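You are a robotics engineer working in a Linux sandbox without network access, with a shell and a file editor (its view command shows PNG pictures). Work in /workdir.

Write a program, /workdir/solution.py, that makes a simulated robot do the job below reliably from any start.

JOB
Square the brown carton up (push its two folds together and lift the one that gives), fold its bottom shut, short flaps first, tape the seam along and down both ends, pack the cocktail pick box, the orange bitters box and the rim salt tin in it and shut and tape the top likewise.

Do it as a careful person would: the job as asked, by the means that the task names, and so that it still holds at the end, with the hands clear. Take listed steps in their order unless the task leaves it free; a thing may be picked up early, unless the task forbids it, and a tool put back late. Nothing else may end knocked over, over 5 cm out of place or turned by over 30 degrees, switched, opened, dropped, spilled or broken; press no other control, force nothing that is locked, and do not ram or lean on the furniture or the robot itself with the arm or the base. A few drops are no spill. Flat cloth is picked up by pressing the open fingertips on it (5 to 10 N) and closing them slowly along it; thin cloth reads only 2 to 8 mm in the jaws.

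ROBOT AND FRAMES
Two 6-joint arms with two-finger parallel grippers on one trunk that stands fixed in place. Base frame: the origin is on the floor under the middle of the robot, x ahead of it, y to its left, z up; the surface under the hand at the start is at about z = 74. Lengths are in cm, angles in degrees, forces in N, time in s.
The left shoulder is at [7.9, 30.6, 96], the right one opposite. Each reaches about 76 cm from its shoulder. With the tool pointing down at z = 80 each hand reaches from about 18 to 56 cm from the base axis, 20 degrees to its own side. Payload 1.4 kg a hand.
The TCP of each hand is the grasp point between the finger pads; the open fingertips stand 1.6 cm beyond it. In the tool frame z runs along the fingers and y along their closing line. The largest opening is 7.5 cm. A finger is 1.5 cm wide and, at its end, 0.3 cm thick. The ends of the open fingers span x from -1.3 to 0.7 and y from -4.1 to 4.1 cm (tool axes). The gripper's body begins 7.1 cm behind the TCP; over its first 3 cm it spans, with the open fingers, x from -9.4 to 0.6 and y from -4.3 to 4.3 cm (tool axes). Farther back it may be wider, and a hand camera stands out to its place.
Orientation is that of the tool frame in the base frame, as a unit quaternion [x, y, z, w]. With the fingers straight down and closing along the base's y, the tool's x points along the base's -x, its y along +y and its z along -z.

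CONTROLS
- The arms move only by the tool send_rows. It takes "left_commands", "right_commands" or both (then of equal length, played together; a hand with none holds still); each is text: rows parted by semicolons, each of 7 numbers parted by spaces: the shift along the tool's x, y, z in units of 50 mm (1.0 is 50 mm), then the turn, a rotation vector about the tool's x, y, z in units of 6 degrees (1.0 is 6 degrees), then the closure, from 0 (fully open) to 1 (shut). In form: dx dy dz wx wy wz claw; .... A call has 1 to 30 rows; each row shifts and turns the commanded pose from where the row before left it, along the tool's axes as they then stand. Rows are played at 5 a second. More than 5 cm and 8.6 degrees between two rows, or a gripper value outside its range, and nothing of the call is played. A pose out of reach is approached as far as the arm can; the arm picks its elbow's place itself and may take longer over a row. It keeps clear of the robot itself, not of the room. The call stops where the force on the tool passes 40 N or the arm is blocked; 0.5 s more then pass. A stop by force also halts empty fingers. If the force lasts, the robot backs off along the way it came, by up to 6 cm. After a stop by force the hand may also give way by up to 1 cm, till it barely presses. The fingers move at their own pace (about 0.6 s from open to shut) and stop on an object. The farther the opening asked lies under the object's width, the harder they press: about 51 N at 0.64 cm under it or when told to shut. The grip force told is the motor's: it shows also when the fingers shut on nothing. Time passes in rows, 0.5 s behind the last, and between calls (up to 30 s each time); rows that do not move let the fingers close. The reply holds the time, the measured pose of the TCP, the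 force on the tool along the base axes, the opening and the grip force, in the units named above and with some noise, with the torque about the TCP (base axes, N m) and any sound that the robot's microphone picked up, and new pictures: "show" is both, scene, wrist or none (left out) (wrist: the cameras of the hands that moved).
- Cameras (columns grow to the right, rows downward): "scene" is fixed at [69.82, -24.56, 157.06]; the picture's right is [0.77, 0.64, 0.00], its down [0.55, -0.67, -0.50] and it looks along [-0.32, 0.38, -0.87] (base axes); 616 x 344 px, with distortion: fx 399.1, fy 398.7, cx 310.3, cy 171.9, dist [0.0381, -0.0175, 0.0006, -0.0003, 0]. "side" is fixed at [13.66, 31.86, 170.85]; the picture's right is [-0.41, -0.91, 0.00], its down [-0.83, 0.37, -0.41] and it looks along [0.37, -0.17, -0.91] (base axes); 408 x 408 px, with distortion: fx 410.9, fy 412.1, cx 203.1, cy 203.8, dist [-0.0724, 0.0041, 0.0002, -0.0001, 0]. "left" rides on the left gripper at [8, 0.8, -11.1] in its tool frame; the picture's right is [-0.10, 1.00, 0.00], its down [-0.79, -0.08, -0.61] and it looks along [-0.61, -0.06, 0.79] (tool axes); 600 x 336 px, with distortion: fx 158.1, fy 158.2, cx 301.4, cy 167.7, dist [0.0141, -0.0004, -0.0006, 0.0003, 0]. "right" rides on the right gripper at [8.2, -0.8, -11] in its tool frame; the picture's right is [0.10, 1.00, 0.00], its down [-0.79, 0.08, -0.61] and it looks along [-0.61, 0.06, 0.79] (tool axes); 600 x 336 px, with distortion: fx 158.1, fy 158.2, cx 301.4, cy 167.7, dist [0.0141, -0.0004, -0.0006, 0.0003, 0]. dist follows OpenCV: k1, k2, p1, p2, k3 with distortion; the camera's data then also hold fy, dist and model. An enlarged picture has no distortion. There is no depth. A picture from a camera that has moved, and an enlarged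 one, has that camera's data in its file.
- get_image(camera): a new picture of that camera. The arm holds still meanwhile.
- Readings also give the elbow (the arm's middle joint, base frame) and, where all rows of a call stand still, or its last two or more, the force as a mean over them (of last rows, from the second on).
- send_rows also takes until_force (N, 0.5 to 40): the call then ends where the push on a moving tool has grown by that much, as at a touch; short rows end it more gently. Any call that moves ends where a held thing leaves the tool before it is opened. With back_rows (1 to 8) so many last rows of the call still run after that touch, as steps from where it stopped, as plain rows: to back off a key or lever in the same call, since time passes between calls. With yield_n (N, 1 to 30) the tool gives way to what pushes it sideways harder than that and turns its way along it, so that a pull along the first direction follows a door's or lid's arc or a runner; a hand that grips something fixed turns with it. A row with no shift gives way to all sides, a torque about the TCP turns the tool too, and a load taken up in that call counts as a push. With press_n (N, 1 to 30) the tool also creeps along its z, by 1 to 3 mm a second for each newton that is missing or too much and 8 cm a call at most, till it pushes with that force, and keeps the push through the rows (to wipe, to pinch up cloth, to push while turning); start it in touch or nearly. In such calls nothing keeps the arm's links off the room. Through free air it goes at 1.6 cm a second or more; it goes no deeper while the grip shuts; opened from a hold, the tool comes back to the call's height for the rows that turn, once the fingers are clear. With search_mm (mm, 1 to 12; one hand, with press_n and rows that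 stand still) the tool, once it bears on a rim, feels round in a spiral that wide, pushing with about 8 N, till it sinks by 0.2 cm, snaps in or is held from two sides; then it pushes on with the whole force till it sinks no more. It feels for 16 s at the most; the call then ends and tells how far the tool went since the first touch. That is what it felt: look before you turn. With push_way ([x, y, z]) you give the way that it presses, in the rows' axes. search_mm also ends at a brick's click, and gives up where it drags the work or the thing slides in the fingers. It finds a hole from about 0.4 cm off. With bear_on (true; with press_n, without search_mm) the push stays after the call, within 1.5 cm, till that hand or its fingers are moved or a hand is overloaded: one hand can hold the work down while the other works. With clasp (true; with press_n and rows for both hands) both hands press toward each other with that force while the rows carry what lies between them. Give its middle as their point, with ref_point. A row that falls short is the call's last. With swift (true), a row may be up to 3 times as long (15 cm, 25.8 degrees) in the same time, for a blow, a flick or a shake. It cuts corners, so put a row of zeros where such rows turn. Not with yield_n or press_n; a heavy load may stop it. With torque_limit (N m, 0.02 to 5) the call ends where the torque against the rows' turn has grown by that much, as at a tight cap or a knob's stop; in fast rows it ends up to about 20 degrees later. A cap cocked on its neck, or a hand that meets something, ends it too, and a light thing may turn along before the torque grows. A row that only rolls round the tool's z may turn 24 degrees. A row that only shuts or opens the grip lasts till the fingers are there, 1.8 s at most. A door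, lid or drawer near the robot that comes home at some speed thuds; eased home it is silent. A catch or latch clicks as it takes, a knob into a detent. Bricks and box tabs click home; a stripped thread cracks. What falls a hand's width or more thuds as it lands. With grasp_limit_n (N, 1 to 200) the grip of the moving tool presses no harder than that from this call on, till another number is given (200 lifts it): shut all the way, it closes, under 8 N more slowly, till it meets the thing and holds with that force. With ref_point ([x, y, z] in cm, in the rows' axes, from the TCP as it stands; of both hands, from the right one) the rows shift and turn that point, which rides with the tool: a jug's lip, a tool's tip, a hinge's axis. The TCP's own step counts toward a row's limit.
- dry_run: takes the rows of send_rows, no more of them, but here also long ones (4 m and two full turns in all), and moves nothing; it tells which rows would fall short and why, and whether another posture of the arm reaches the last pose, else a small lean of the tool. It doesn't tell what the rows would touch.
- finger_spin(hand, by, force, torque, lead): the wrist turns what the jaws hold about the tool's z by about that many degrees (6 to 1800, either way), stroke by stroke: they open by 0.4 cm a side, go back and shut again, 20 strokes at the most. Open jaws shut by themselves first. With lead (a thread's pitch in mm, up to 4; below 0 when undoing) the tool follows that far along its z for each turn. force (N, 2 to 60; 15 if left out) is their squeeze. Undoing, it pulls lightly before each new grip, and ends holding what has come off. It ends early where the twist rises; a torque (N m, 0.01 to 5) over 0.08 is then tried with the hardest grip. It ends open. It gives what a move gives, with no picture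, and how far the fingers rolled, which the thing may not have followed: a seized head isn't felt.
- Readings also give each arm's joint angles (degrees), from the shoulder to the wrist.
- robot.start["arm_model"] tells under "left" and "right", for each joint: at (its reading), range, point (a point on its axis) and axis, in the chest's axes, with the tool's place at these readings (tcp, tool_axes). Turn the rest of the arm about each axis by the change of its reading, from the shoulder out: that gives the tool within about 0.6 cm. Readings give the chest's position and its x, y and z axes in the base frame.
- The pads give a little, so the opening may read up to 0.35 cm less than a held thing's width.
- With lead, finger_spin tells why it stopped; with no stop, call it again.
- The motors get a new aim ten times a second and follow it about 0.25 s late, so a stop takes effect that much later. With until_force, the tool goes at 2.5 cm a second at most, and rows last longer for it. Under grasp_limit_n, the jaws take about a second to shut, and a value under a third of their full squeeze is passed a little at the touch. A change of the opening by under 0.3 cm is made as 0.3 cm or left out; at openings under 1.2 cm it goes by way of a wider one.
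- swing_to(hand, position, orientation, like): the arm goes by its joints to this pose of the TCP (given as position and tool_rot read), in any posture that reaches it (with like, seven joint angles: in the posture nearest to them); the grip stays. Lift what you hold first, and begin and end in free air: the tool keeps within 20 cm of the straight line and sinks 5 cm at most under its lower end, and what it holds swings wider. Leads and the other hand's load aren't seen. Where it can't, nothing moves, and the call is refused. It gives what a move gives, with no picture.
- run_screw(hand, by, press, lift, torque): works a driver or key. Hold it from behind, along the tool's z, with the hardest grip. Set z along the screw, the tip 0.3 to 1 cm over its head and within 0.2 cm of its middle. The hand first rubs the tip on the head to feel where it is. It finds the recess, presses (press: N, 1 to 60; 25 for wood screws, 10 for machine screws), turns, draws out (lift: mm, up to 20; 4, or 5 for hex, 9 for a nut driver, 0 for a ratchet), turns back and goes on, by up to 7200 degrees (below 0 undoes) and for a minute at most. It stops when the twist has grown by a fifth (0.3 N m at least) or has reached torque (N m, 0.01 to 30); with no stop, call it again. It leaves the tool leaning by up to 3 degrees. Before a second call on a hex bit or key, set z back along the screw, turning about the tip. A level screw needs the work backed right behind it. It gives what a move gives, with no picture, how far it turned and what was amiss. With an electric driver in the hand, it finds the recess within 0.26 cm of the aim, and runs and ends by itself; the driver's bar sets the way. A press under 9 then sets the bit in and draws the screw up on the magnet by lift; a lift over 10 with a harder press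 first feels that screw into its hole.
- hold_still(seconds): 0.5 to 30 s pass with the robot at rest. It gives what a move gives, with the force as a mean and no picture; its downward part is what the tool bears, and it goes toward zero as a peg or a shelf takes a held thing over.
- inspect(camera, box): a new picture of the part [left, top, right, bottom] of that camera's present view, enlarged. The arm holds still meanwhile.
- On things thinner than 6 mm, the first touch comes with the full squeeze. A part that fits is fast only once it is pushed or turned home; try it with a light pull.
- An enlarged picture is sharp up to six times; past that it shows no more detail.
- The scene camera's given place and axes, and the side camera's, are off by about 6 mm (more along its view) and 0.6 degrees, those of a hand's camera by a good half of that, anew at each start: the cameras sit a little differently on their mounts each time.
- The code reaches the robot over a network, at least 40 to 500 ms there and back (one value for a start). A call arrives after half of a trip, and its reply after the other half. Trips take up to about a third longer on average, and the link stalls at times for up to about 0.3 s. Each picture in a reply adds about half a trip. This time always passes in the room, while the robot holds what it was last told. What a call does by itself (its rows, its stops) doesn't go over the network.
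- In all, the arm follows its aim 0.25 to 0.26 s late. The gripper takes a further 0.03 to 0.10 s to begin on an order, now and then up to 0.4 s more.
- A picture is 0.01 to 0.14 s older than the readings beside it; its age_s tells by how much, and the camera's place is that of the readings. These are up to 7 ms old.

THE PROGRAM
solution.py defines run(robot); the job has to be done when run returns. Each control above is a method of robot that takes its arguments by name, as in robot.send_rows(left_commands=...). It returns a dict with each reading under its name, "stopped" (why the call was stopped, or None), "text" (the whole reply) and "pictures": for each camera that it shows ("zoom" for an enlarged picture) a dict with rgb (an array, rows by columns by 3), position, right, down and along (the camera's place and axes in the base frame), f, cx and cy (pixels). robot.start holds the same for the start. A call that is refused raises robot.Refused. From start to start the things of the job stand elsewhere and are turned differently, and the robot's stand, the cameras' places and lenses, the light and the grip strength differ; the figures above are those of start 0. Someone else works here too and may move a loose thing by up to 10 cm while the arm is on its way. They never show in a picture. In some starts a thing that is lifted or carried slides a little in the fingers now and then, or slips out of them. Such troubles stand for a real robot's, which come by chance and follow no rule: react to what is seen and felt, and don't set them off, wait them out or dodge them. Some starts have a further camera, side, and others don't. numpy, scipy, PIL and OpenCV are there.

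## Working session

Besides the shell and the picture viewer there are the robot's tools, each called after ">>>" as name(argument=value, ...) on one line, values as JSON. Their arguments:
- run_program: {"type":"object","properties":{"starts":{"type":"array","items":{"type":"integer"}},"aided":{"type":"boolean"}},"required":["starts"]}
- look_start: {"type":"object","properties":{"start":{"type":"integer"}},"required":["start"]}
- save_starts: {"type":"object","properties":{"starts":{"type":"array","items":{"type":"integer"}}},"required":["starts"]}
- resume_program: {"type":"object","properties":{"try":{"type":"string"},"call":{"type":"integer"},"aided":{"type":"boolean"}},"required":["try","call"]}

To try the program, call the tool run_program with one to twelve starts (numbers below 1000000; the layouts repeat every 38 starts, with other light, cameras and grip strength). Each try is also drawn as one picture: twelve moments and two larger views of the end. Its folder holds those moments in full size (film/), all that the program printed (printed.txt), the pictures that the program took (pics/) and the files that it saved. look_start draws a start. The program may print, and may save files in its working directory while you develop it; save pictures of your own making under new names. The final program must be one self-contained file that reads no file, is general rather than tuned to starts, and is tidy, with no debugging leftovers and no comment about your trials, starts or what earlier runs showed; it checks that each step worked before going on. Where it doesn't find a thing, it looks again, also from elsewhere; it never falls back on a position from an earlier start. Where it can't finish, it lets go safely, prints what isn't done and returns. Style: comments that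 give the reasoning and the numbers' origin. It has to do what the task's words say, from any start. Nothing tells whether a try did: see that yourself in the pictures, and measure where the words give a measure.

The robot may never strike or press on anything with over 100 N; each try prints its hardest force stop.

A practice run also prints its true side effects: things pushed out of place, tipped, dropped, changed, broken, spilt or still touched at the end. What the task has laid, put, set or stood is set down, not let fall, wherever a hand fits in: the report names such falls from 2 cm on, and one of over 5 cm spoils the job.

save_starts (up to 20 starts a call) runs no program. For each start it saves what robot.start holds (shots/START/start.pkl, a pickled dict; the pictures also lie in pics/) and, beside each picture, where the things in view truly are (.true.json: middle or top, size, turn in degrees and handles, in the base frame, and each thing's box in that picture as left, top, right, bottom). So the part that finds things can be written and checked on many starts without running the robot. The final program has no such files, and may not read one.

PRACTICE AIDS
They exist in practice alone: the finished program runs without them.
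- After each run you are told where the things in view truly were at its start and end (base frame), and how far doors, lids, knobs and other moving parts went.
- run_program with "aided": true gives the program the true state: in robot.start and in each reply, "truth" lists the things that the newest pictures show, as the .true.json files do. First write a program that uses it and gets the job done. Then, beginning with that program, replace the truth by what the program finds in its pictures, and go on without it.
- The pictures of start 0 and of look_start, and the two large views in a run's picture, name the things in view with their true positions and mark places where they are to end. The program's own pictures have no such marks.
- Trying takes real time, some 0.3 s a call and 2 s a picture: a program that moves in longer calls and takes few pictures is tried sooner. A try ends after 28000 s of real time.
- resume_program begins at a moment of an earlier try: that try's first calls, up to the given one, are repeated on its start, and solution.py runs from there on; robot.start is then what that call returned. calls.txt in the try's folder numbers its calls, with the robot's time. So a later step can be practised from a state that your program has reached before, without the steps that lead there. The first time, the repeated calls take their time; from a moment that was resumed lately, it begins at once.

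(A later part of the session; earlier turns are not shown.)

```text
truly, at the start (base frame, cm): brown carton middle [31.3, 6.4, 74.2], turned -94.0 degrees; cocktail pick box middle [49.5, 35.2, 76.0], turned -144.0 degrees; brown carton inside top [26.9, 6.7, 81.8], turned -94.0 degrees; orange bitters box middle [54.8, 27.9, 76.9], turned -144.0 degrees; rim salt tin middle [44.1, 42.7, 76.8], turned -144.0 degrees; brown carton back wall middle [30.2, -8.5, 75.1], turned to 178.0 degrees (shut 90.0, open 0.0); brown carton back bottom flap middle [21.3, -7.9, 75.1], turned to 0.0 degrees (shut 90.0, open 0.0); brown carton front bottom flap middle [22.5, 7.1, 74.2], turned to 0.0 degrees (shut 90.0, open 0.0); brown carton left wall middle [31.5, 9.4, 74.8], turned to 2.0 degrees (shut 90.0, open 0.0); brown carton left bottom flap middle [23.1, 10.0, 74.8], turned to 0.0 degrees (shut 90.0, open 0.0); brown carton right wall middle [30.0, -11.6, 74.4], turned to 2.0 degrees (shut 90.0, open 0.0); brown carton right bottom flap middle [21.5, -10.9, 74.4], turned to -0.0 degrees (shut 90.0, open 0.0); brown carton back top flap middle [39.1, -9.2, 75.1], turned to 0.0 degrees (shut 90.0, open 0.0); brown carton front top flap middle [40.2, 5.7, 74.2], turned to 0.0 degrees (shut 90.0, open 0.0); brown carton left top flap middle [40.0, 8.8, 74.8], turned to 0.0 degrees (shut 90.0, open 0.0); brown carton right top flap middle [38.4, -12.2, 74.4], turned to -0.0 degrees (shut 90.0, open 0.0)
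truly, at the end (base frame, cm): brown carton middle [47.5, 9.7, 79.2], turned -32.0 degrees; brown carton left top flap middle [37.9, 6.8, 83.9], turned to 90.0 degrees (shut 90.0, open 0.0); brown carton left wall middle [34.6, 8.7, 79.2], turned to 87.4 degrees (shut 90.0, open 0.0); brown carton back top flap middle [41.8, -0.4, 84.3], turned to 90.2 degrees (shut 90.0, open 0.0); brown carton front top flap middle [45.4, 6.5, 84.3], turned to 90.3 degrees (shut 90.0, open 0.0); brown carton back wall middle [39.8, -3.6, 79.2], turned to 92.6 degrees (shut 90.0, open 0.0); brown carton right top flap middle [49.3, -0.8, 83.9], turned to 90.0 degrees (shut 90.0, open 0.0); red tape gun middle [39.3, -35.5, 77.8], turned 16.0 degrees; brown carton right wall middle [52.7, -2.7, 79.2], turned to 87.4 degrees (shut 90.0, open 0.0); tape gun board middle [39.6, -35.7, 74.4], turned -74.0 degrees; gift board middle [49.2, 35.6, 74.4], turned -144.0 degrees
truly, parts that move: brown carton back wall turns from 90 (shut) to 0 (open) degrees: 178 at the start, 45 to 178 on the way, 92.6 at the end; brown carton back bottom flap turns from 90 (shut) to 0 (open) degrees: 0 at the start, 0 to 90.4 on the way, 90 at the end; brown carton front bottom flap turns from 90 (shut) to 0 (open) degrees: 0 at the start, 0 to 90.4 on the way, 90 at the end; brown carton left wall turns from 90 (shut) to 0 (open) degrees: 2 at the start, 2 to 135 on the way, 87.4 at the end; brown carton left bottom flap turns from 90 (shut) to 0 (open) degrees: 0 at the start, 0 to 151.4 on the way, 89.7 at the end; brown carton right wall turns from 90 (shut) to 0 (open) degrees: 2 at the start, 2 to 135 on the way, 87.4 at the end; brown carton right bottom flap turns from 90 (shut) to 0 (open) degrees: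 -0 at the start, -0 to 154.4 on the way, 89.7 at the end; brown carton back top flap turns from 90 (shut) to 0 (open) degrees: 0 at the start, 0 to 90.3 on the way, 90.2 at the end

start 412: the program ran to its end; ended at 1483 s after 699 calls; force stops 0; side effects: none; picture: runs/104_start412/film.png
truly, at the start (base frame, cm): brown carton middle [36.8, -3.7, 74.2], turned -87.0 degrees; cocktail pick box middle [39.1, 22.5, 76.0], turned -72.0 degrees; brown carton inside top [32.3, -3.9, 81.8], turned -87.0 degrees; orange bitters box middle [47.7, 25.3, 76.9], turned -72.0 degrees; rim salt tin middle [30.3, 19.6, 76.8], turned -72.0 degrees; red tape gun middle [37.0, -38.6, 77.8], turned -3.0 degrees; gift board middle [38.7, 22.3, 74.4], turned -72.0 degrees; brown carton right bottom flap middle [29.1, -22.0, 74.4], turned to -0.0 degrees (shut 90.0, open 0.0); brown carton back bottom flap middle [28.6, -19.0, 75.1], turned to 0.0 degrees (shut 90.0, open 0.0); brown carton right wall middle [37.6, -21.7, 74.4], turned to 2.0 degrees (shut 90.0, open 0.0); tape gun board middle [37.4, -39.0, 74.4], turned -93.0 degrees; brown carton back wall middle [37.5, -18.6, 75.1], turned to 178.0 degrees (shut 90.0, open 0.0); brown carton back top flap middle [46.4, -18.2, 75.1], turned to 0.0 degrees (shut 90.0, open 0.0); brown carton left wall middle [36.6, -0.6, 74.8], turned to 2.0 degrees (shut 90.0, open 0.0); brown carton left bottom flap middle [28.2, -1.0, 74.8], turned to 0.0 degrees (shut 90.0, open 0.0); brown carton left top flap middle [45.1, -0.2, 74.8], turned to 0.0 degrees (shut 90.0, open 0.0)
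truly, at the end (base frame, cm): brown carton middle [45.9, 2.3, 79.2], turned -41.0 degrees; brown carton left top flap middle [35.8, 1.0, 83.9], turned to 90.0 degrees (shut 90.0, open 0.0); brown carton left wall middle [32.9, 3.4, 79.2], turned to 88.7 degrees (shut 90.0, open 0.0); brown carton front top flap middle [43.4, -0.6, 84.3], turned to 90.3 degrees (shut 90.0, open 0.0); brown carton back top flap middle [38.5, -6.6, 84.3], turned to 90.2 degrees (shut 90.0, open 0.0); brown carton back wall middle [36.0, -9.5, 79.2], turned to 91.3 degrees (shut 90.0, open 0.0); brown carton right top flap middle [46.0, -8.2, 83.9], turned to 90.0 degrees (shut 90.0, open 0.0); gift board middle [38.7, 22.3, 74.4], turned -72.0 degrees; brown carton right wall middle [48.9, -10.7, 79.2], turned to 88.7 degrees (shut 90.0, open 0.0); red tape gun middle [37.4, -38.6, 77.8], turned -3.0 degrees; tape gun board middle [37.4, -38.9, 74.4], turned -93.0 degrees
truly, parts that move: brown carton right bottom flap turns from 90 (shut) to 0 (open) degrees: -0 at the start, -0 to 155.7 on the way, 89.7 at the end; brown carton back bottom flap turns from 90 (shut) to 0 (open) degrees: 0 at the start, 0 to 90.5 on the way, 90 at the end; brown carton right wall turns from 90 (shut) to 0 (open) degrees: 2 at the start, 2 to 135 on the way, 88.7 at the end; brown carton back wall turns from 90 (shut) to 0 (open) degrees: 178 at the start, 45 to 178 on the way, 91.3 at the end; brown carton back top flap turns from 90 (shut) to 0 (open) degrees: 0 at the start, -0.5 to 90.3 on the way, 90.2 at the end; brown carton left wall turns from 90 (shut) to 0 (open) degrees: 2 at the start, 2 to 135 on the way, 88.7 at the end; brown carton left bottom flap turns from 90 (shut) to 0 (open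) degrees: 0 at the start, 0 to 155 on the way, 89.7 at the end; brown carton left top flap turns from 90 (shut) to 0 (open) degrees: 0 at the start, 0 to 121.3 on the way, 90 at the end

start 415: the program ran to its end; ended at 1625 s after 794 calls; force stops 0; side effects: gift board was pushed out of place; picture: runs/104_start415/film.png
truly, at the start (base frame, cm): brown carton middle [26.2, -18.0, 74.2], turned -125.0 degrees; cocktail pick box middle [44.6, 3.4, 76.0], turned 16.0 degrees; brown carton inside top [22.5, -15.4, 81.8], turned -125.0 degrees; orange bitters box middle [42.1, 12.1, 76.9], turned 16.0 degrees; rim salt tin middle [47.2, -5.5, 76.8], turned 16.0 degrees; brown carton left top flap middle [34.8, -20.4, 74.8], turned to 0.0 degrees (shut 90.0, open 0.0); brown carton front top flap middle [33.4, -23.1, 74.2], turned to 0.0 degrees (shut 90.0, open 0.0); brown carton left wall middle [27.9, -15.5, 74.8], turned to 2.0 degrees (shut 90.0, open 0.0); brown carton back top flap middle [24.8, -35.3, 75.1], turned to 0.0 degrees (shut 90.0, open 0.0); brown carton left bottom flap middle [21.0, -10.6, 74.8], turned to 0.0 degrees (shut 90.0, open 0.0); brown carton back wall middle [17.5, -30.2, 75.1], turned to 178.0 degrees (shut 90.0, open 0.0); gift board middle [44.8, 3.0, 74.4], turned 16.0 degrees; brown carton front bottom flap middle [18.9, -12.8, 74.2], turned to 0.0 degrees (shut 90.0, open 0.0); brown carton right top flap middle [22.7, -37.6, 74.4], turned to -0.0 degrees (shut 90.0, open 0.0); brown carton back bottom flap middle [10.3, -25.1, 75.1], turned to 0.0 degrees (shut 90.0, open 0.0); carton leaflet middle [52.1, -49.1, 87.3], turned -140.0 degrees
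truly, at the end (base frame, cm): brown carton middle [44.2, -7.6, 79.2], turned -57.0 degrees; brown carton back top flap middle [34.8, -14.4, 84.3], turned to 90.2 degrees (shut 90.0, open 0.0); brown carton left top flap middle [34.3, -6.2, 83.9], turned to 90.0 degrees (shut 90.0, open 0.0); brown carton right top flap middle [41.5, -17.9, 83.9], turned to 90.0 degrees (shut 90.0, open 0.0); brown carton back wall middle [31.6, -16.5, 79.2], turned to 92.6 degrees (shut 90.0, open 0.0); brown carton front top flap middle [41.0, -9.7, 84.3], turned to 90.3 degrees (shut 90.0, open 0.0); brown carton left wall middle [32.1, -3.1, 79.2], turned to 87.4 degrees (shut 90.0, open 0.0); brown carton right wall middle [43.7, -21.0, 79.2], turned to 87.4 degrees (shut 90.0, open 0.0); gift board middle [48.3, 6.8, 74.4], turned 34.0 degrees; carton leaflet middle [52.3, -49.1, 87.3], turned -140.0 degrees
truly, parts that move: brown carton left top flap turns from 90 (shut) to 0 (open) degrees: 0 at the start, 0 to 120.7 on the way, 90 at the end; brown carton front top flap turns from 90 (shut) to 0 (open) degrees: 0 at the start, -1.2 to 90.7 on the way, 90.3 at the end; brown carton left wall turns from 90 (shut) to 0 (open) degrees: 2 at the start, 2 to 135 on the way, 87.4 at the end; brown carton back top flap turns from 90 (shut) to 0 (open) degrees: 0 at the start, -1.3 to 90.4 on the way, 90.2 at the end; brown carton left bottom flap turns from 90 (shut) to 0 (open) degrees: 0 at the start, 0 to 152.1 on the way, 89.7 at the end; brown carton back wall turns from 90 (shut) to 0 (open) degrees: 178 at the start, 45 to 178 on the way, 92.6 at the end; brown carton front bottom flap turns from 90 (shut) to 0 (open) degrees: 0 at the start, 0 to 90.4 on the way, 90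 at the end; brown carton right top flap turns from 90 (shut) to 0 (open) degrees: -0 at the start, -0 to 150.1 on the way, 90 at the end

start 418: the program ran to its end; ended at 1548 s after 640 calls; force stops 0; side effects: none; picture: runs/104_start418/film.png
truly, at the start (base frame, cm): brown carton middle [41.3, 12.3, 74.2], turned -105.0 degrees; cocktail pick box middle [41.1, 44.8, 76.0], turned -141.0 degrees; brown carton inside top [37.0, 13.5, 81.8], turned -105.0 degrees; orange bitters box middle [46.7, 37.8, 76.9], turned -141.0 degrees; rim salt tin middle [35.3, 52.0, 76.8], turned -141.0 degrees; brown carton back bottom flap middle [28.8, 0.1, 75.1], turned to 0.0 degrees (shut 90.0, open 0.0); brown carton right bottom flap middle [28.4, -2.9, 74.4], turned to -0.0 degrees (shut 90.0, open 0.0); brown carton back wall middle [37.4, -2.2, 75.1], turned to 178.0 degrees (shut 90.0, open 0.0); brown carton right wall middle [36.6, -5.1, 74.4], turned to 2.0 degrees (shut 90.0, open 0.0); gift board middle [40.8, 45.2, 74.4], turned -141.0 degrees; brown carton front bottom flap middle [32.7, 14.6, 74.2], turned to 0.0 degrees (shut 90.0, open 0.0); brown carton left bottom flap middle [33.9, 17.4, 74.8], turned to 0.0 degrees (shut 90.0, open 0.0); brown carton back top flap middle [46.0, -4.5, 75.1], turned to 0.0 degrees (shut 90.0, open 0.0); brown carton right top flap middle [44.8, -7.3, 74.4], turned to -0.0 degrees (shut 90.0, open 0.0); brown carton left wall middle [42.1, 15.2, 74.8], turned to 2.0 degrees (shut 90.0, open 0.0); brown carton front top flap middle [49.9, 10.0, 74.2], turned to 0.0 degrees (shut 90.0, open 0.0)
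truly, at the end (base frame, cm): brown carton middle [54.0, 13.3, 79.2], turned -36.0 degrees; brown carton left top flap middle [44.3, 11.0, 83.9], turned to 90.0 degrees (shut 90.0, open 0.0); brown carton left wall middle [41.1, 13.1, 79.2], turned to 87.5 degrees (shut 90.0, open 0.0); brown carton back top flap middle [47.8, 3.5, 84.3], turned to 90.2 degrees (shut 90.0, open 0.0); brown carton front top flap middle [51.8, 10.2, 84.3], turned to 90.3 degrees (shut 90.0, open 0.0); brown carton back wall middle [45.6, 0.4, 79.2], turned to 92.6 degrees (shut 90.0, open 0.0); brown carton right top flap middle [55.3, 2.7, 83.9], turned to 90.0 degrees (shut 90.0, open 0.0); red tape gun middle [46.2, -29.3, 77.8], turned -17.0 degrees; tape gun board middle [46.1, -29.9, 74.4], turned -107.0 degrees; gift board middle [40.8, 45.2, 74.4], turned -141.0 degrees; brown carton right wall middle [58.5, 0.6, 79.2], turned to 87.5 degrees (shut 90.0, open 0.0)
truly, parts that move: brown carton back bottom flap turns from 90 (shut) to 0 (open) degrees: 0 at the start, 0 to 90.4 on the way, 90 at the end; brown carton right bottom flap turns from 90 (shut) to 0 (open) degrees: -0 at the start, -0 to 153.5 on the way, 89.7 at the end; brown carton back wall turns from 90 (shut) to 0 (open) degrees: 178 at the start, 45 to 178 on the way, 92.6 at the end; brown carton right wall turns from 90 (shut) to 0 (open) degrees: 2 at the start, 2 to 135 on the way, 87.5 at the end; brown carton front bottom flap turns from 90 (shut) to 0 (open) degrees: 0 at the start, 0 to 90.4 on the way, 90 at the end; brown carton left bottom flap turns from 90 (shut) to 0 (open) degrees: 0 at the start, 0 to 152.2 on the way, 89.7 at the end; brown carton back top flap turns from 90 (shut) to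 0 (open) degrees: 0 at the start, -3.4 to 90.3 on the way, 90.2 at the end; brown carton right top flap turns from 90 (shut) to 0 (open) degrees: -0 at the start, -0 to 145.9 on the way, 90 at the end

start 422: the program ran to its end; ended at 795 s after 388 calls; force stops 0; side effects: none; picture: runs/104_start422/film.png
truly, at the start (base frame, cm): brown carton middle [36.4, 1.4, 74.2], turned -86.0 degrees; cocktail pick box middle [50.9, 31.5, 76.0], turned 161.0 degrees; brown carton inside top [32.0, 1.0, 81.8], turned -86.0 degrees; orange bitters box middle [48.0, 23.0, 76.9], turned 161.0 degrees; rim salt tin middle [54.0, 40.3, 76.8], turned 161.0 degrees; brown carton front bottom flap middle [27.5, 0.7, 74.2], turned to 0.0 degrees (shut 90.0, open 0.0); brown carton back bottom flap middle [28.6, -14.2, 75.1], turned to 0.0 degrees (shut 90.0, open 0.0); brown carton left bottom flap middle [27.7, 3.8, 74.8], turned to 0.0 degrees (shut 90.0, open 0.0); brown carton back wall middle [37.5, -13.6, 75.1], turned to 178.0 degrees (shut 90.0, open 0.0); brown carton left wall middle [36.2, 4.4, 74.8], turned to 2.0 degrees (shut 90.0, open 0.0); brown carton right bottom flap middle [29.2, -17.2, 74.4], turned to -0.0 degrees (shut 90.0, open 0.0); brown carton right wall middle [37.7, -16.6, 74.4], turned to 2.0 degrees (shut 90.0, open 0.0); brown carton front top flap middle [45.3, 2.0, 74.2], turned to 0.0 degrees (shut 90.0, open 0.0); brown carton left top flap middle [44.7, 5.0, 74.8], turned to 0.0 degrees (shut 90.0, open 0.0); brown carton back top flap middle [46.3, -13.0, 75.1], turned to 0.0 degrees (shut 90.0, open 0.0); brown carton right top flap middle [46.1, -16.0, 74.4], turned to -0.0 degrees (shut 90.0, open 0.0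)
truly, at the end (base frame, cm): brown carton middle [45.5, 6.0, 79.2], turned -95.0 degrees; cocktail pick box middle [50.9, 31.5, 76.0], turned 161.0 degrees; brown carton inside top [37.8, 6.6, 74.8], turned -95.0 degrees; orange bitters box middle [48.0, 23.0, 76.9], turned 161.0 degrees; rim salt tin middle [54.0, 40.3, 76.8], turned 161.0 degrees; brown carton right top flap middle [36.9, -4.3, 87.7], turned to 0.0 degrees (shut 90.0, open 0.0); brown carton left top flap middle [38.7, 17.0, 87.7], turned to -0.0 degrees (shut 90.0, open 0.0); brown carton back top flap middle [30.1, 6.7, 88.1], turned to 0.0 degrees (shut 90.0, open 0.0); brown carton right wall middle [36.8, -4.3, 79.2], turned to 87.4 degrees (shut 90.0, open 0.0); brown carton left wall middle [38.7, 17.0, 79.2], turned to 87.4 degrees (shut 90.0, open 0.0); brown carton back wall middle [30.1, 6.7, 79.2], turned to 92.6 degrees (shut 90.0, open 0.0); brown carton front top flap middle [45.4, 6.0, 88.1], turned to 1.3 degrees (shut 90.0, open 0.0); brown carton right bottom flap middle [37.0, -0.5, 74.6], turned to 90.0 degrees (shut 90.0, open 0.0); brown carton left bottom flap middle [38.5, 13.2, 74.6], turned to 90.0 degrees (shut 90.0, open 0.0); brown carton back bottom flap middle [33.9, 6.3, 74.2], turned to 90.3 degrees (shut 90.0, open 0.0); gift board middle [51.1, 32.0, 74.4], turned 161.0 degrees
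truly, parts that move: brown carton front bottom flap turns from 90 (shut) to 0 (open) degrees: 0 at the start, 0 to 90.4 on the way, 90.2 at the end; brown carton back bottom flap turns from 90 (shut) to 0 (open) degrees: 0 at the start, 0 to 90.4 on the way, 90.3 at the end; brown carton left bottom flap turns from 90 (shut) to 0 (open) degrees: 0 at the start, 0 to 153.7 on the way, 90 at the end; brown carton back wall turns from 90 (shut) to 0 (open) degrees: 178 at the start, 45 to 178 on the way, 92.6 at the end; brown carton left wall turns from 90 (shut) to 0 (open) degrees: 2 at the start, 2 to 135 on the way, 87.4 at the end; brown carton right bottom flap turns from 90 (shut) to 0 (open) degrees: -0 at the start, -0 to 152.6 on the way, 90 at the end; brown carton right wall turns from 90 (shut) to 0 (open) degrees: 2 at the start, 2 to 135 on the way, 87.4 at the end; brown carton front top flap turns from 90 (shut) to 0 (open) degrees: 0 at the start, -0.4 to 5 on the way, 1.3 at the end
Stopped: the hands cannot get at the cocktail pick box. Not done: pack the cocktail pick box; pack the orange bitters box; pack the rim salt tin; fold its top shut; tape the top; put the tape gun back

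start 425: the program crashed; ended at 324 s after 145 calls; force stops 0; side effects: none; picture: runs/104_start425/film.png
truly, at the start (base frame, cm): brown carton middle [41.3, 7.4, 74.2], turned -50.0 degrees; cocktail pick box middle [38.1, 35.5, 76.0], turned 94.0 degrees; brown carton inside top [37.8, 4.5, 81.8], turned -50.0 degrees; orange bitters box middle [29.1, 35.0, 76.9], turned 94.0 degrees; rim salt tin middle [47.4, 36.1, 76.8], turned 94.0 degrees; brown carton left bottom flap middle [32.8, 4.2, 74.8], turned to 0.0 degrees (shut 90.0, open 0.0); gift board middle [38.6, 35.6, 74.4], turned 94.0 degrees; brown carton front bottom flap middle [34.5, 1.7, 74.2], turned to 0.0 degrees (shut 90.0, open 0.0); brown carton left wall middle [39.3, 9.7, 74.8], turned to 2.0 degrees (shut 90.0, open 0.0); brown carton back bottom flap middle [44.1, -9.8, 75.1], turned to 0.0 degrees (shut 90.0, open 0.0); brown carton left top flap middle [45.9, 15.1, 74.8], turned to 0.0 degrees (shut 90.0, open 0.0); brown carton front top flap middle [48.1, 13.1, 74.2], turned to 0.0 degrees (shut 90.0, open 0.0); brown carton back wall middle [50.9, -4.1, 75.1], turned to 178.0 degrees (shut 90.0, open 0.0); brown carton back top flap middle [57.7, 1.5, 75.1], turned to 0.0 degrees (shut 90.0, open 0.0); red tape gun middle [43.4, -33.6, 77.8], turned 2.0 degrees; tape gun board middle [43.9, -33.9, 74.4], turned -88.0 degrees
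truly, at the end (base frame, cm): brown carton middle [35.2, 13.8, 74.2], turned -70.0 degrees; cocktail pick box middle [38.1, 35.5, 76.0], turned 94.0 degrees; orange bitters box middle [29.1, 35.0, 76.9], turned 94.0 degrees; rim salt tin middle [47.4, 36.1, 76.8], turned 94.0 degrees; brown carton left wall middle [32.8, 20.3, 81.0], turned to 60.1 degrees (shut 90.0, open 0.0); brown carton right wall middle [40.2, 0.3, 80.8], turned to 60.1 degrees (shut 90.0, open 0.0); brown carton left top flap middle [40.8, 23.1, 80.9], turned to 1.6 degrees (shut 90.0, open 0.0); brown carton left bottom flap middle [24.9, 17.4, 81.0], turned to 0.0 degrees (shut 90.0, open 0.0); brown carton right top flap middle [48.2, 3.2, 80.8], turned to -0.0 degrees (shut 90.0, open 0.0); brown carton right bottom flap middle [32.2, -2.6, 80.8], turned to 1.0 degrees (shut 90.0, open 0.0); brown carton back wall middle [37.8, 6.8, 87.6], turned to 119.9 degrees (shut 90.0, open 0.0); brown carton back top flap middle [46.1, 9.8, 87.6], turned to 0.1 degrees (shut 90.0, open 0.0); brown carton back bottom flap middle [29.4, 3.7, 87.6], turned to 0.0 degrees (shut 90.0, open 0.0); brown carton front top flap middle [43.6, 16.8, 74.2], turned to 0.3 degrees (shut 90.0, open 0.0); brown carton front bottom flap middle [26.9, 10.7, 74.2], turned to 0.4 degrees (shut 90.0, open 0.0); gift board middle [38.6, 35.6, 74.4], turned 94.0 degrees
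truly, parts that move: brown carton left bottom flap turns from 90 (shut) to 0 (open) degrees: 0 at the start, 0 to 0 on the way, 0 at the end; brown carton front bottom flap turns from 90 (shut) to 0 (open) degrees: 0 at the start, 0 to 0.4 on the way, 0.4 at the end; brown carton left wall turns from 90 (shut) to 0 (open) degrees: 2 at the start, 2 to 135 on the way, 60.1 at the end; brown carton back bottom flap turns from 90 (shut) to 0 (open) degrees: 0 at the start, 0 to 0 on the way, 0 at the end; brown carton left top flap turns from 90 (shut) to 0 (open) degrees: 0 at the start, 0 to 1.6 on the way, 1.6 at the end; brown carton front top flap turns from 90 (shut) to 0 (open) degrees: 0 at the start, 0 to 0.4 on the way, 0.3 at the end; brown carton back wall turns from 90 (shut) to 0 (open) degrees: 178 at the start, 45 to 178 on the way, 119.9 at the end; brown carton back top flap turns from 90 (shut) to 0 (open) degrees: 0 at the start, 0 to 0.1 on the way, 0.1 at the end
Traceback (most recent call last):
  File "solution.py", line 2665, in run
    if mishap := persist(bench, step):
                 ~~~~~~~^^^^^^^^^^^^^
  File "solution.py", line 2655, in persist
    step(bench)
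    ~~~~^^^^^^^
  File "solution.py", line 2030, in fold_shut
    stand_up(bench)
    ~~~~~~~~^^^^^^^
  File "solution.py", line 1655, in stand_up
    carry(bench, position(bench, tipping))
                 ~~~~~~~~^^^^^^^^^^^^^^^^
  File "solution.py", line 1630, in position
    goal = working_place(bench, planning)
  File "solution.py", line 1620, in working_place
    goal, better = best_spot(bench, judges, np.arange(-90, 91, 10), .7)
                   ~~~~~~~~~^^^^^^^^^^^^^^^^^^^^^^^^^^^^^^^^^^^^^^^^^^^
  File "solution.py", line 1592, in best_spot
    goal, merit = best_of(spots(bench, bench.poses[CARTON], turns), judges, good)
                  ~~~~~~~^^^^^^^^^^^^^^^^^^^^^^^^^^^^^^^^^^^^^^^^^^^^^^^^^^^^^^^^
  File "solution.py", line 1450, in best_of
    worst = min(worst, judge(candidate))
                       ~~~~~^^^^^^^^^^^
  File "solution.py", line 1602, in forgiving
    if (merit := planner(goal)[0]) < .3:
                 ~~~~~~~^^^^^^
  File "solution.py", line 1646, in plan
    return max([carrying(start, goal) for carrying, goal in goals if steady(bench, goal) and carton_room(bench, goal) > 1],
                ~~~~~~~~^^^^^^^^^^^^^
  File "solution.py", line 1547, in plan
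    return max([both_plans(bench, (pinches[wall], pinches[(wall + 2) % 4]), frames) for wall in walls], key=liked)
ValueError: max() iterable argument is empty

start 428: the program ran to its end; ended at 1755 s after 724 calls; force stops 0; side effects: none; picture: runs/104_start428/film.png
truly, at the start (base frame, cm): cocktail pick box middle [44.0, 32.0, 76.0], turned 76.0 degrees; brown carton inside top [32.3, 6.0, 81.8], turned -87.0 degrees; orange bitters box middle [35.3, 34.3, 76.9], turned 76.0 degrees; rim salt tin middle [53.0, 29.7, 76.8], turned 76.0 degrees; brown carton back bottom flap middle [28.6, -9.2, 75.1], turned to 0.0 degrees (shut 90.0, open 0.0); brown carton front bottom flap middle [27.8, 5.8, 74.2], turned to 0.0 degrees (shut 90.0, open 0.0); brown carton left bottom flap middle [28.1, 8.8, 74.8], turned to 0.0 degrees (shut 90.0, open 0.0); brown carton back wall middle [37.5, -8.7, 75.1], turned to 178.0 degrees (shut 90.0, open 0.0); brown carton right wall middle [37.7, -11.8, 74.4], turned to 2.0 degrees (shut 90.0, open 0.0); brown carton left wall middle [36.6, 9.2, 74.8], turned to 2.0 degrees (shut 90.0, open 0.0); brown carton back top flap middle [46.4, -8.3, 75.1], turned to 0.0 degrees (shut 90.0, open 0.0); brown carton front top flap middle [45.6, 6.7, 74.2], turned to 0.0 degrees (shut 90.0, open 0.0); brown carton right top flap middle [46.2, -11.3, 74.4], turned to -0.0 degrees (shut 90.0, open 0.0); brown carton left top flap middle [45.0, 9.7, 74.8], turned to 0.0 degrees (shut 90.0, open 0.0); gift board middle [44.5, 31.9, 74.4], turned 76.0 degrees; red tape gun middle [42.2, -27.9, 77.8], turned -1.0 degrees
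truly, at the end (base frame, cm): brown carton middle [50.8, 7.0, 79.2], turned -43.0 degrees; brown carton left top flap middle [40.9, 6.0, 83.9], turned to 90.0 degrees (shut 90.0, open 0.0); brown carton left wall middle [37.9, 8.4, 79.2], turned to 87.5 degrees (shut 90.0, open 0.0); brown carton back top flap middle [43.4, -1.9, 84.3], turned to 90.2 degrees (shut 90.0, open 0.0); brown carton back wall middle [40.8, -4.7, 79.2], turned to 92.5 degrees (shut 90.0, open 0.0); brown carton front top flap middle [48.2, 4.2, 84.3], turned to 90.3 degrees (shut 90.0, open 0.0); brown carton right top flap middle [50.7, -3.6, 83.9], turned to 90.1 degrees (shut 90.0, open 0.0); red tape gun middle [42.1, -28.2, 77.8], turned -1.0 degrees; tape gun board middle [42.6, -28.3, 74.4], turned -91.0 degrees; gift board middle [44.5, 31.9, 74.4], turned 76.0 degrees; brown carton right wall middle [53.6, -6.1, 79.2], turned to 87.5 degrees (shut 90.0, open 0.0)
truly, parts that move: brown carton back bottom flap turns from 90 (shut) to 0 (open) degrees: 0 at the start, 0 to 90.4 on the way, 90 at the end; brown carton front bottom flap turns from 90 (shut) to 0 (open) degrees: 0 at the start, 0 to 90.4 on the way, 90 at the end; brown carton left bottom flap turns from 90 (shut) to 0 (open) degrees: 0 at the start, 0 to 154.9 on the way, 89.7 at the end; brown carton back wall turns from 90 (shut) to 0 (open) degrees: 178 at the start, 45 to 178 on the way, 92.5 at the end; brown carton right wall turns from 90 (shut) to 0 (open) degrees: 2 at the start, 2 to 135 on the way, 87.5 at the end; brown carton left wall turns from 90 (shut) to 0 (open) degrees: 2 at the start, 2 to 135 on the way, 87.5 at the end; brown carton back top flap turns from 90 (shut) to 0 (open) degrees: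 0 at the start, -0.9 to 90.3 on the way, 90.2 at the end; brown carton front top flap turns from 90 (shut) to 0 (open) degrees: 0 at the start, -1.2 to 90.4 on the way, 90.3 at the end

start 431: the program ran to its end; ended at 1546 s after 689 calls; force stops 0; side effects: none; picture: runs/104_start431/film.png
truly, at the start (base frame, cm): brown carton middle [34.8, -2.7, 74.2], turned -90.0 degrees; cocktail pick box middle [41.3, 26.2, 76.0], turned -94.0 degrees; brown carton inside top [30.3, -2.7, 81.8], turned -90.0 degrees; orange bitters box middle [50.3, 25.6, 76.9], turned -94.0 degrees; rim salt tin middle [32.0, 26.8, 76.8], turned -94.0 degrees; red tape gun middle [37.4, -43.9, 77.8], turned 0.0 degrees; gift board middle [40.8, 26.2, 74.4], turned -94.0 degrees; brown carton back top flap middle [43.7, -17.7, 75.1], turned to 0.0 degrees (shut 90.0, open 0.0); brown carton back wall middle [34.8, -17.7, 75.1], turned to 178.0 degrees (shut 90.0, open 0.0); tape gun board middle [37.8, -44.2, 74.4], turned -90.0 degrees; brown carton back bottom flap middle [25.9, -17.7, 75.1], turned to 0.0 degrees (shut 90.0, open 0.0); brown carton left wall middle [34.8, 0.3, 74.8], turned to 2.0 degrees (shut 90.0, open 0.0); brown carton left bottom flap middle [26.3, 0.3, 74.8], turned to 0.0 degrees (shut 90.0, open 0.0); brown carton left top flap middle [43.3, 0.3, 74.8], turned to 0.0 degrees (shut 90.0, open 0.0); brown carton front bottom flap middle [25.9, -2.7, 74.2], turned to 0.0 degrees (shut 90.0, open 0.0); brown carton front top flap middle [43.7, -2.7, 74.2], turned to 0.0 degrees (shut 90.0, open 0.0)
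truly, at the end (base frame, cm): brown carton middle [46.4, 5.2, 79.2], turned -38.0 degrees; brown carton back top flap middle [39.8, -4.3, 84.3], turned to 90.2 degrees (shut 90.0, open 0.0); brown carton left top flap middle [36.6, 3.3, 83.9], turned to 90.0 degrees (shut 90.0, open 0.0); brown carton back wall middle [37.4, -7.3, 79.2], turned to 92.6 degrees (shut 90.0, open 0.0); brown carton left wall middle [33.5, 5.5, 79.2], turned to 87.4 degrees (shut 90.0, open 0.0); brown carton right top flap middle [47.2, -5.4, 83.9], turned to 90.0 degrees (shut 90.0, open 0.0); brown carton front top flap middle [44.0, 2.2, 84.3], turned to 90.3 degrees (shut 90.0, open 0.0); brown carton right wall middle [50.3, -7.7, 79.2], turned to 87.4 degrees (shut 90.0, open 0.0); gift board middle [40.8, 26.2, 74.4], turned -94.0 degrees; red tape gun middle [37.6, -43.6, 77.8], turned 0.0 degrees; tape gun board middle [37.8, -44.2, 74.4], turned -90.0 degrees
truly, parts that move: brown carton back top flap turns from 90 (shut) to 0 (open) degrees: 0 at the start, -0.5 to 90.3 on the way, 90.2 at the end; brown carton back wall turns from 90 (shut) to 0 (open) degrees: 178 at the start, 45 to 178 on the way, 92.6 at the end; brown carton back bottom flap turns from 90 (shut) to 0 (open) degrees: 0 at the start, -2.6 to 90.4 on the way, 90 at the end; brown carton left wall turns from 90 (shut) to 0 (open) degrees: 2 at the start, 2 to 135 on the way, 87.4 at the end; brown carton left bottom flap turns from 90 (shut) to 0 (open) degrees: 0 at the start, 0 to 153.7 on the way, 89.7 at the end; brown carton left top flap turns from 90 (shut) to 0 (open) degrees: 0 at the start, 0 to 120.9 on the way, 90 at the end; brown carton front bottom flap turns from 90 (shut) to 0 (open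) degrees: 0 at the start, 0 to 90.4 on the way, 90 at the end; brown carton front top flap turns from 90 (shut) to 0 (open) degrees: 0 at the start, -0.7 to 90.8 on the way, 90.3 at the end

start 434: the program ran to its end; ended at 1937 s after 835 calls; force stops 1, the hardest at 42 N; side effects: none; picture: runs/104_start434/film.png
truly, at the start (base frame, cm): brown carton middle [31.0, 29.6, 74.2], turned -60.0 degrees; cocktail pick box middle [8.4, 53.8, 76.0], turned -136.0 degrees; brown carton inside top [27.1, 27.4, 81.8], turned -60.0 degrees; orange bitters box middle [14.6, 47.3, 76.9], turned -136.0 degrees; rim salt tin middle [2.0, 60.5, 76.8], turned -136.0 degrees; brown carton left wall middle [29.5, 32.2, 74.8], turned to 2.0 degrees (shut 90.0, open 0.0); brown carton left top flap middle [36.9, 36.4, 74.8], turned to 0.0 degrees (shut 90.0, open 0.0); brown carton left bottom flap middle [22.1, 28.0, 74.8], turned to 0.0 degrees (shut 90.0, open 0.0); brown carton front top flap middle [38.7, 34.0, 74.2], turned to 0.0 degrees (shut 90.0, open 0.0); brown carton front bottom flap middle [23.3, 25.2, 74.2], turned to 0.0 degrees (shut 90.0, open 0.0); brown carton back wall middle [38.4, 16.6, 75.1], turned to 178.0 degrees (shut 90.0, open 0.0); brown carton back top flap middle [46.1, 20.9, 75.1], turned to 0.0 degrees (shut 90.0, open 0.0); brown carton back bottom flap middle [30.6, 12.2, 75.1], turned to 0.0 degrees (shut 90.0, open 0.0); gift board middle [8.1, 54.2, 74.4], turned -136.0 degrees; brown carton right wall middle [39.9, 13.9, 74.4], turned to 2.0 degrees (shut 90.0, open 0.0); brown carton right top flap middle [47.2, 18.1, 74.4], turned to -0.0 degrees (shut 90.0, open 0.0)
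truly, at the end (base frame, cm): brown carton middle [41.8, 23.4, 79.2], turned -9.0 degrees; brown carton left top flap middle [34.1, 17.1, 83.9], turned to 90.0 degrees (shut 90.0, open 0.0); brown carton front top flap middle [41.1, 19.6, 84.3], turned to 90.3 degrees (shut 90.0, open 0.0); brown carton left wall middle [30.3, 17.5, 79.2], turned to 87.4 degrees (shut 90.0, open 0.0); brown carton back top flap middle [40.5, 11.9, 84.3], turned to 90.2 degrees (shut 90.0, open 0.0); brown carton right top flap middle [47.6, 14.5, 83.9], turned to 90.3 degrees (shut 90.0, open 0.0); brown carton back wall middle [39.9, 8.1, 79.2], turned to 92.6 degrees (shut 90.0, open 0.0); brown carton right wall middle [51.4, 14.0, 79.2], turned to 87.4 degrees (shut 90.0, open 0.0)
truly, parts that move: brown carton left wall turns from 90 (shut) to 0 (open) degrees: 2 at the start, 2 to 135 on the way, 87.4 at the end; brown carton left top flap turns from 90 (shut) to 0 (open) degrees: 0 at the start, 0 to 123.6 on the way, 90 at the end; brown carton left bottom flap turns from 90 (shut) to 0 (open) degrees: 0 at the start, 0 to 152 on the way, 89.7 at the end; brown carton front top flap turns from 90 (shut) to 0 (open) degrees: 0 at the start, -0.2 to 90.4 on the way, 90.3 at the end; brown carton front bottom flap turns from 90 (shut) to 0 (open) degrees: 0 at the start, 0 to 90.4 on the way, 90 at the end; brown carton back wall turns from 90 (shut) to 0 (open) degrees: 178 at the start, 45 to 178 on the way, 92.6 at the end; brown carton back top flap turns from 90 (shut) to 0 (open) degrees: 0 at the start, -1.1 to 90.3 on the way, 90.2 at the end; brown carton back bottom flap turns from 90 (shut) to 0 (open) degrees: 0 at the start, 0 to 90.4 on the way, 90 at the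 end
```

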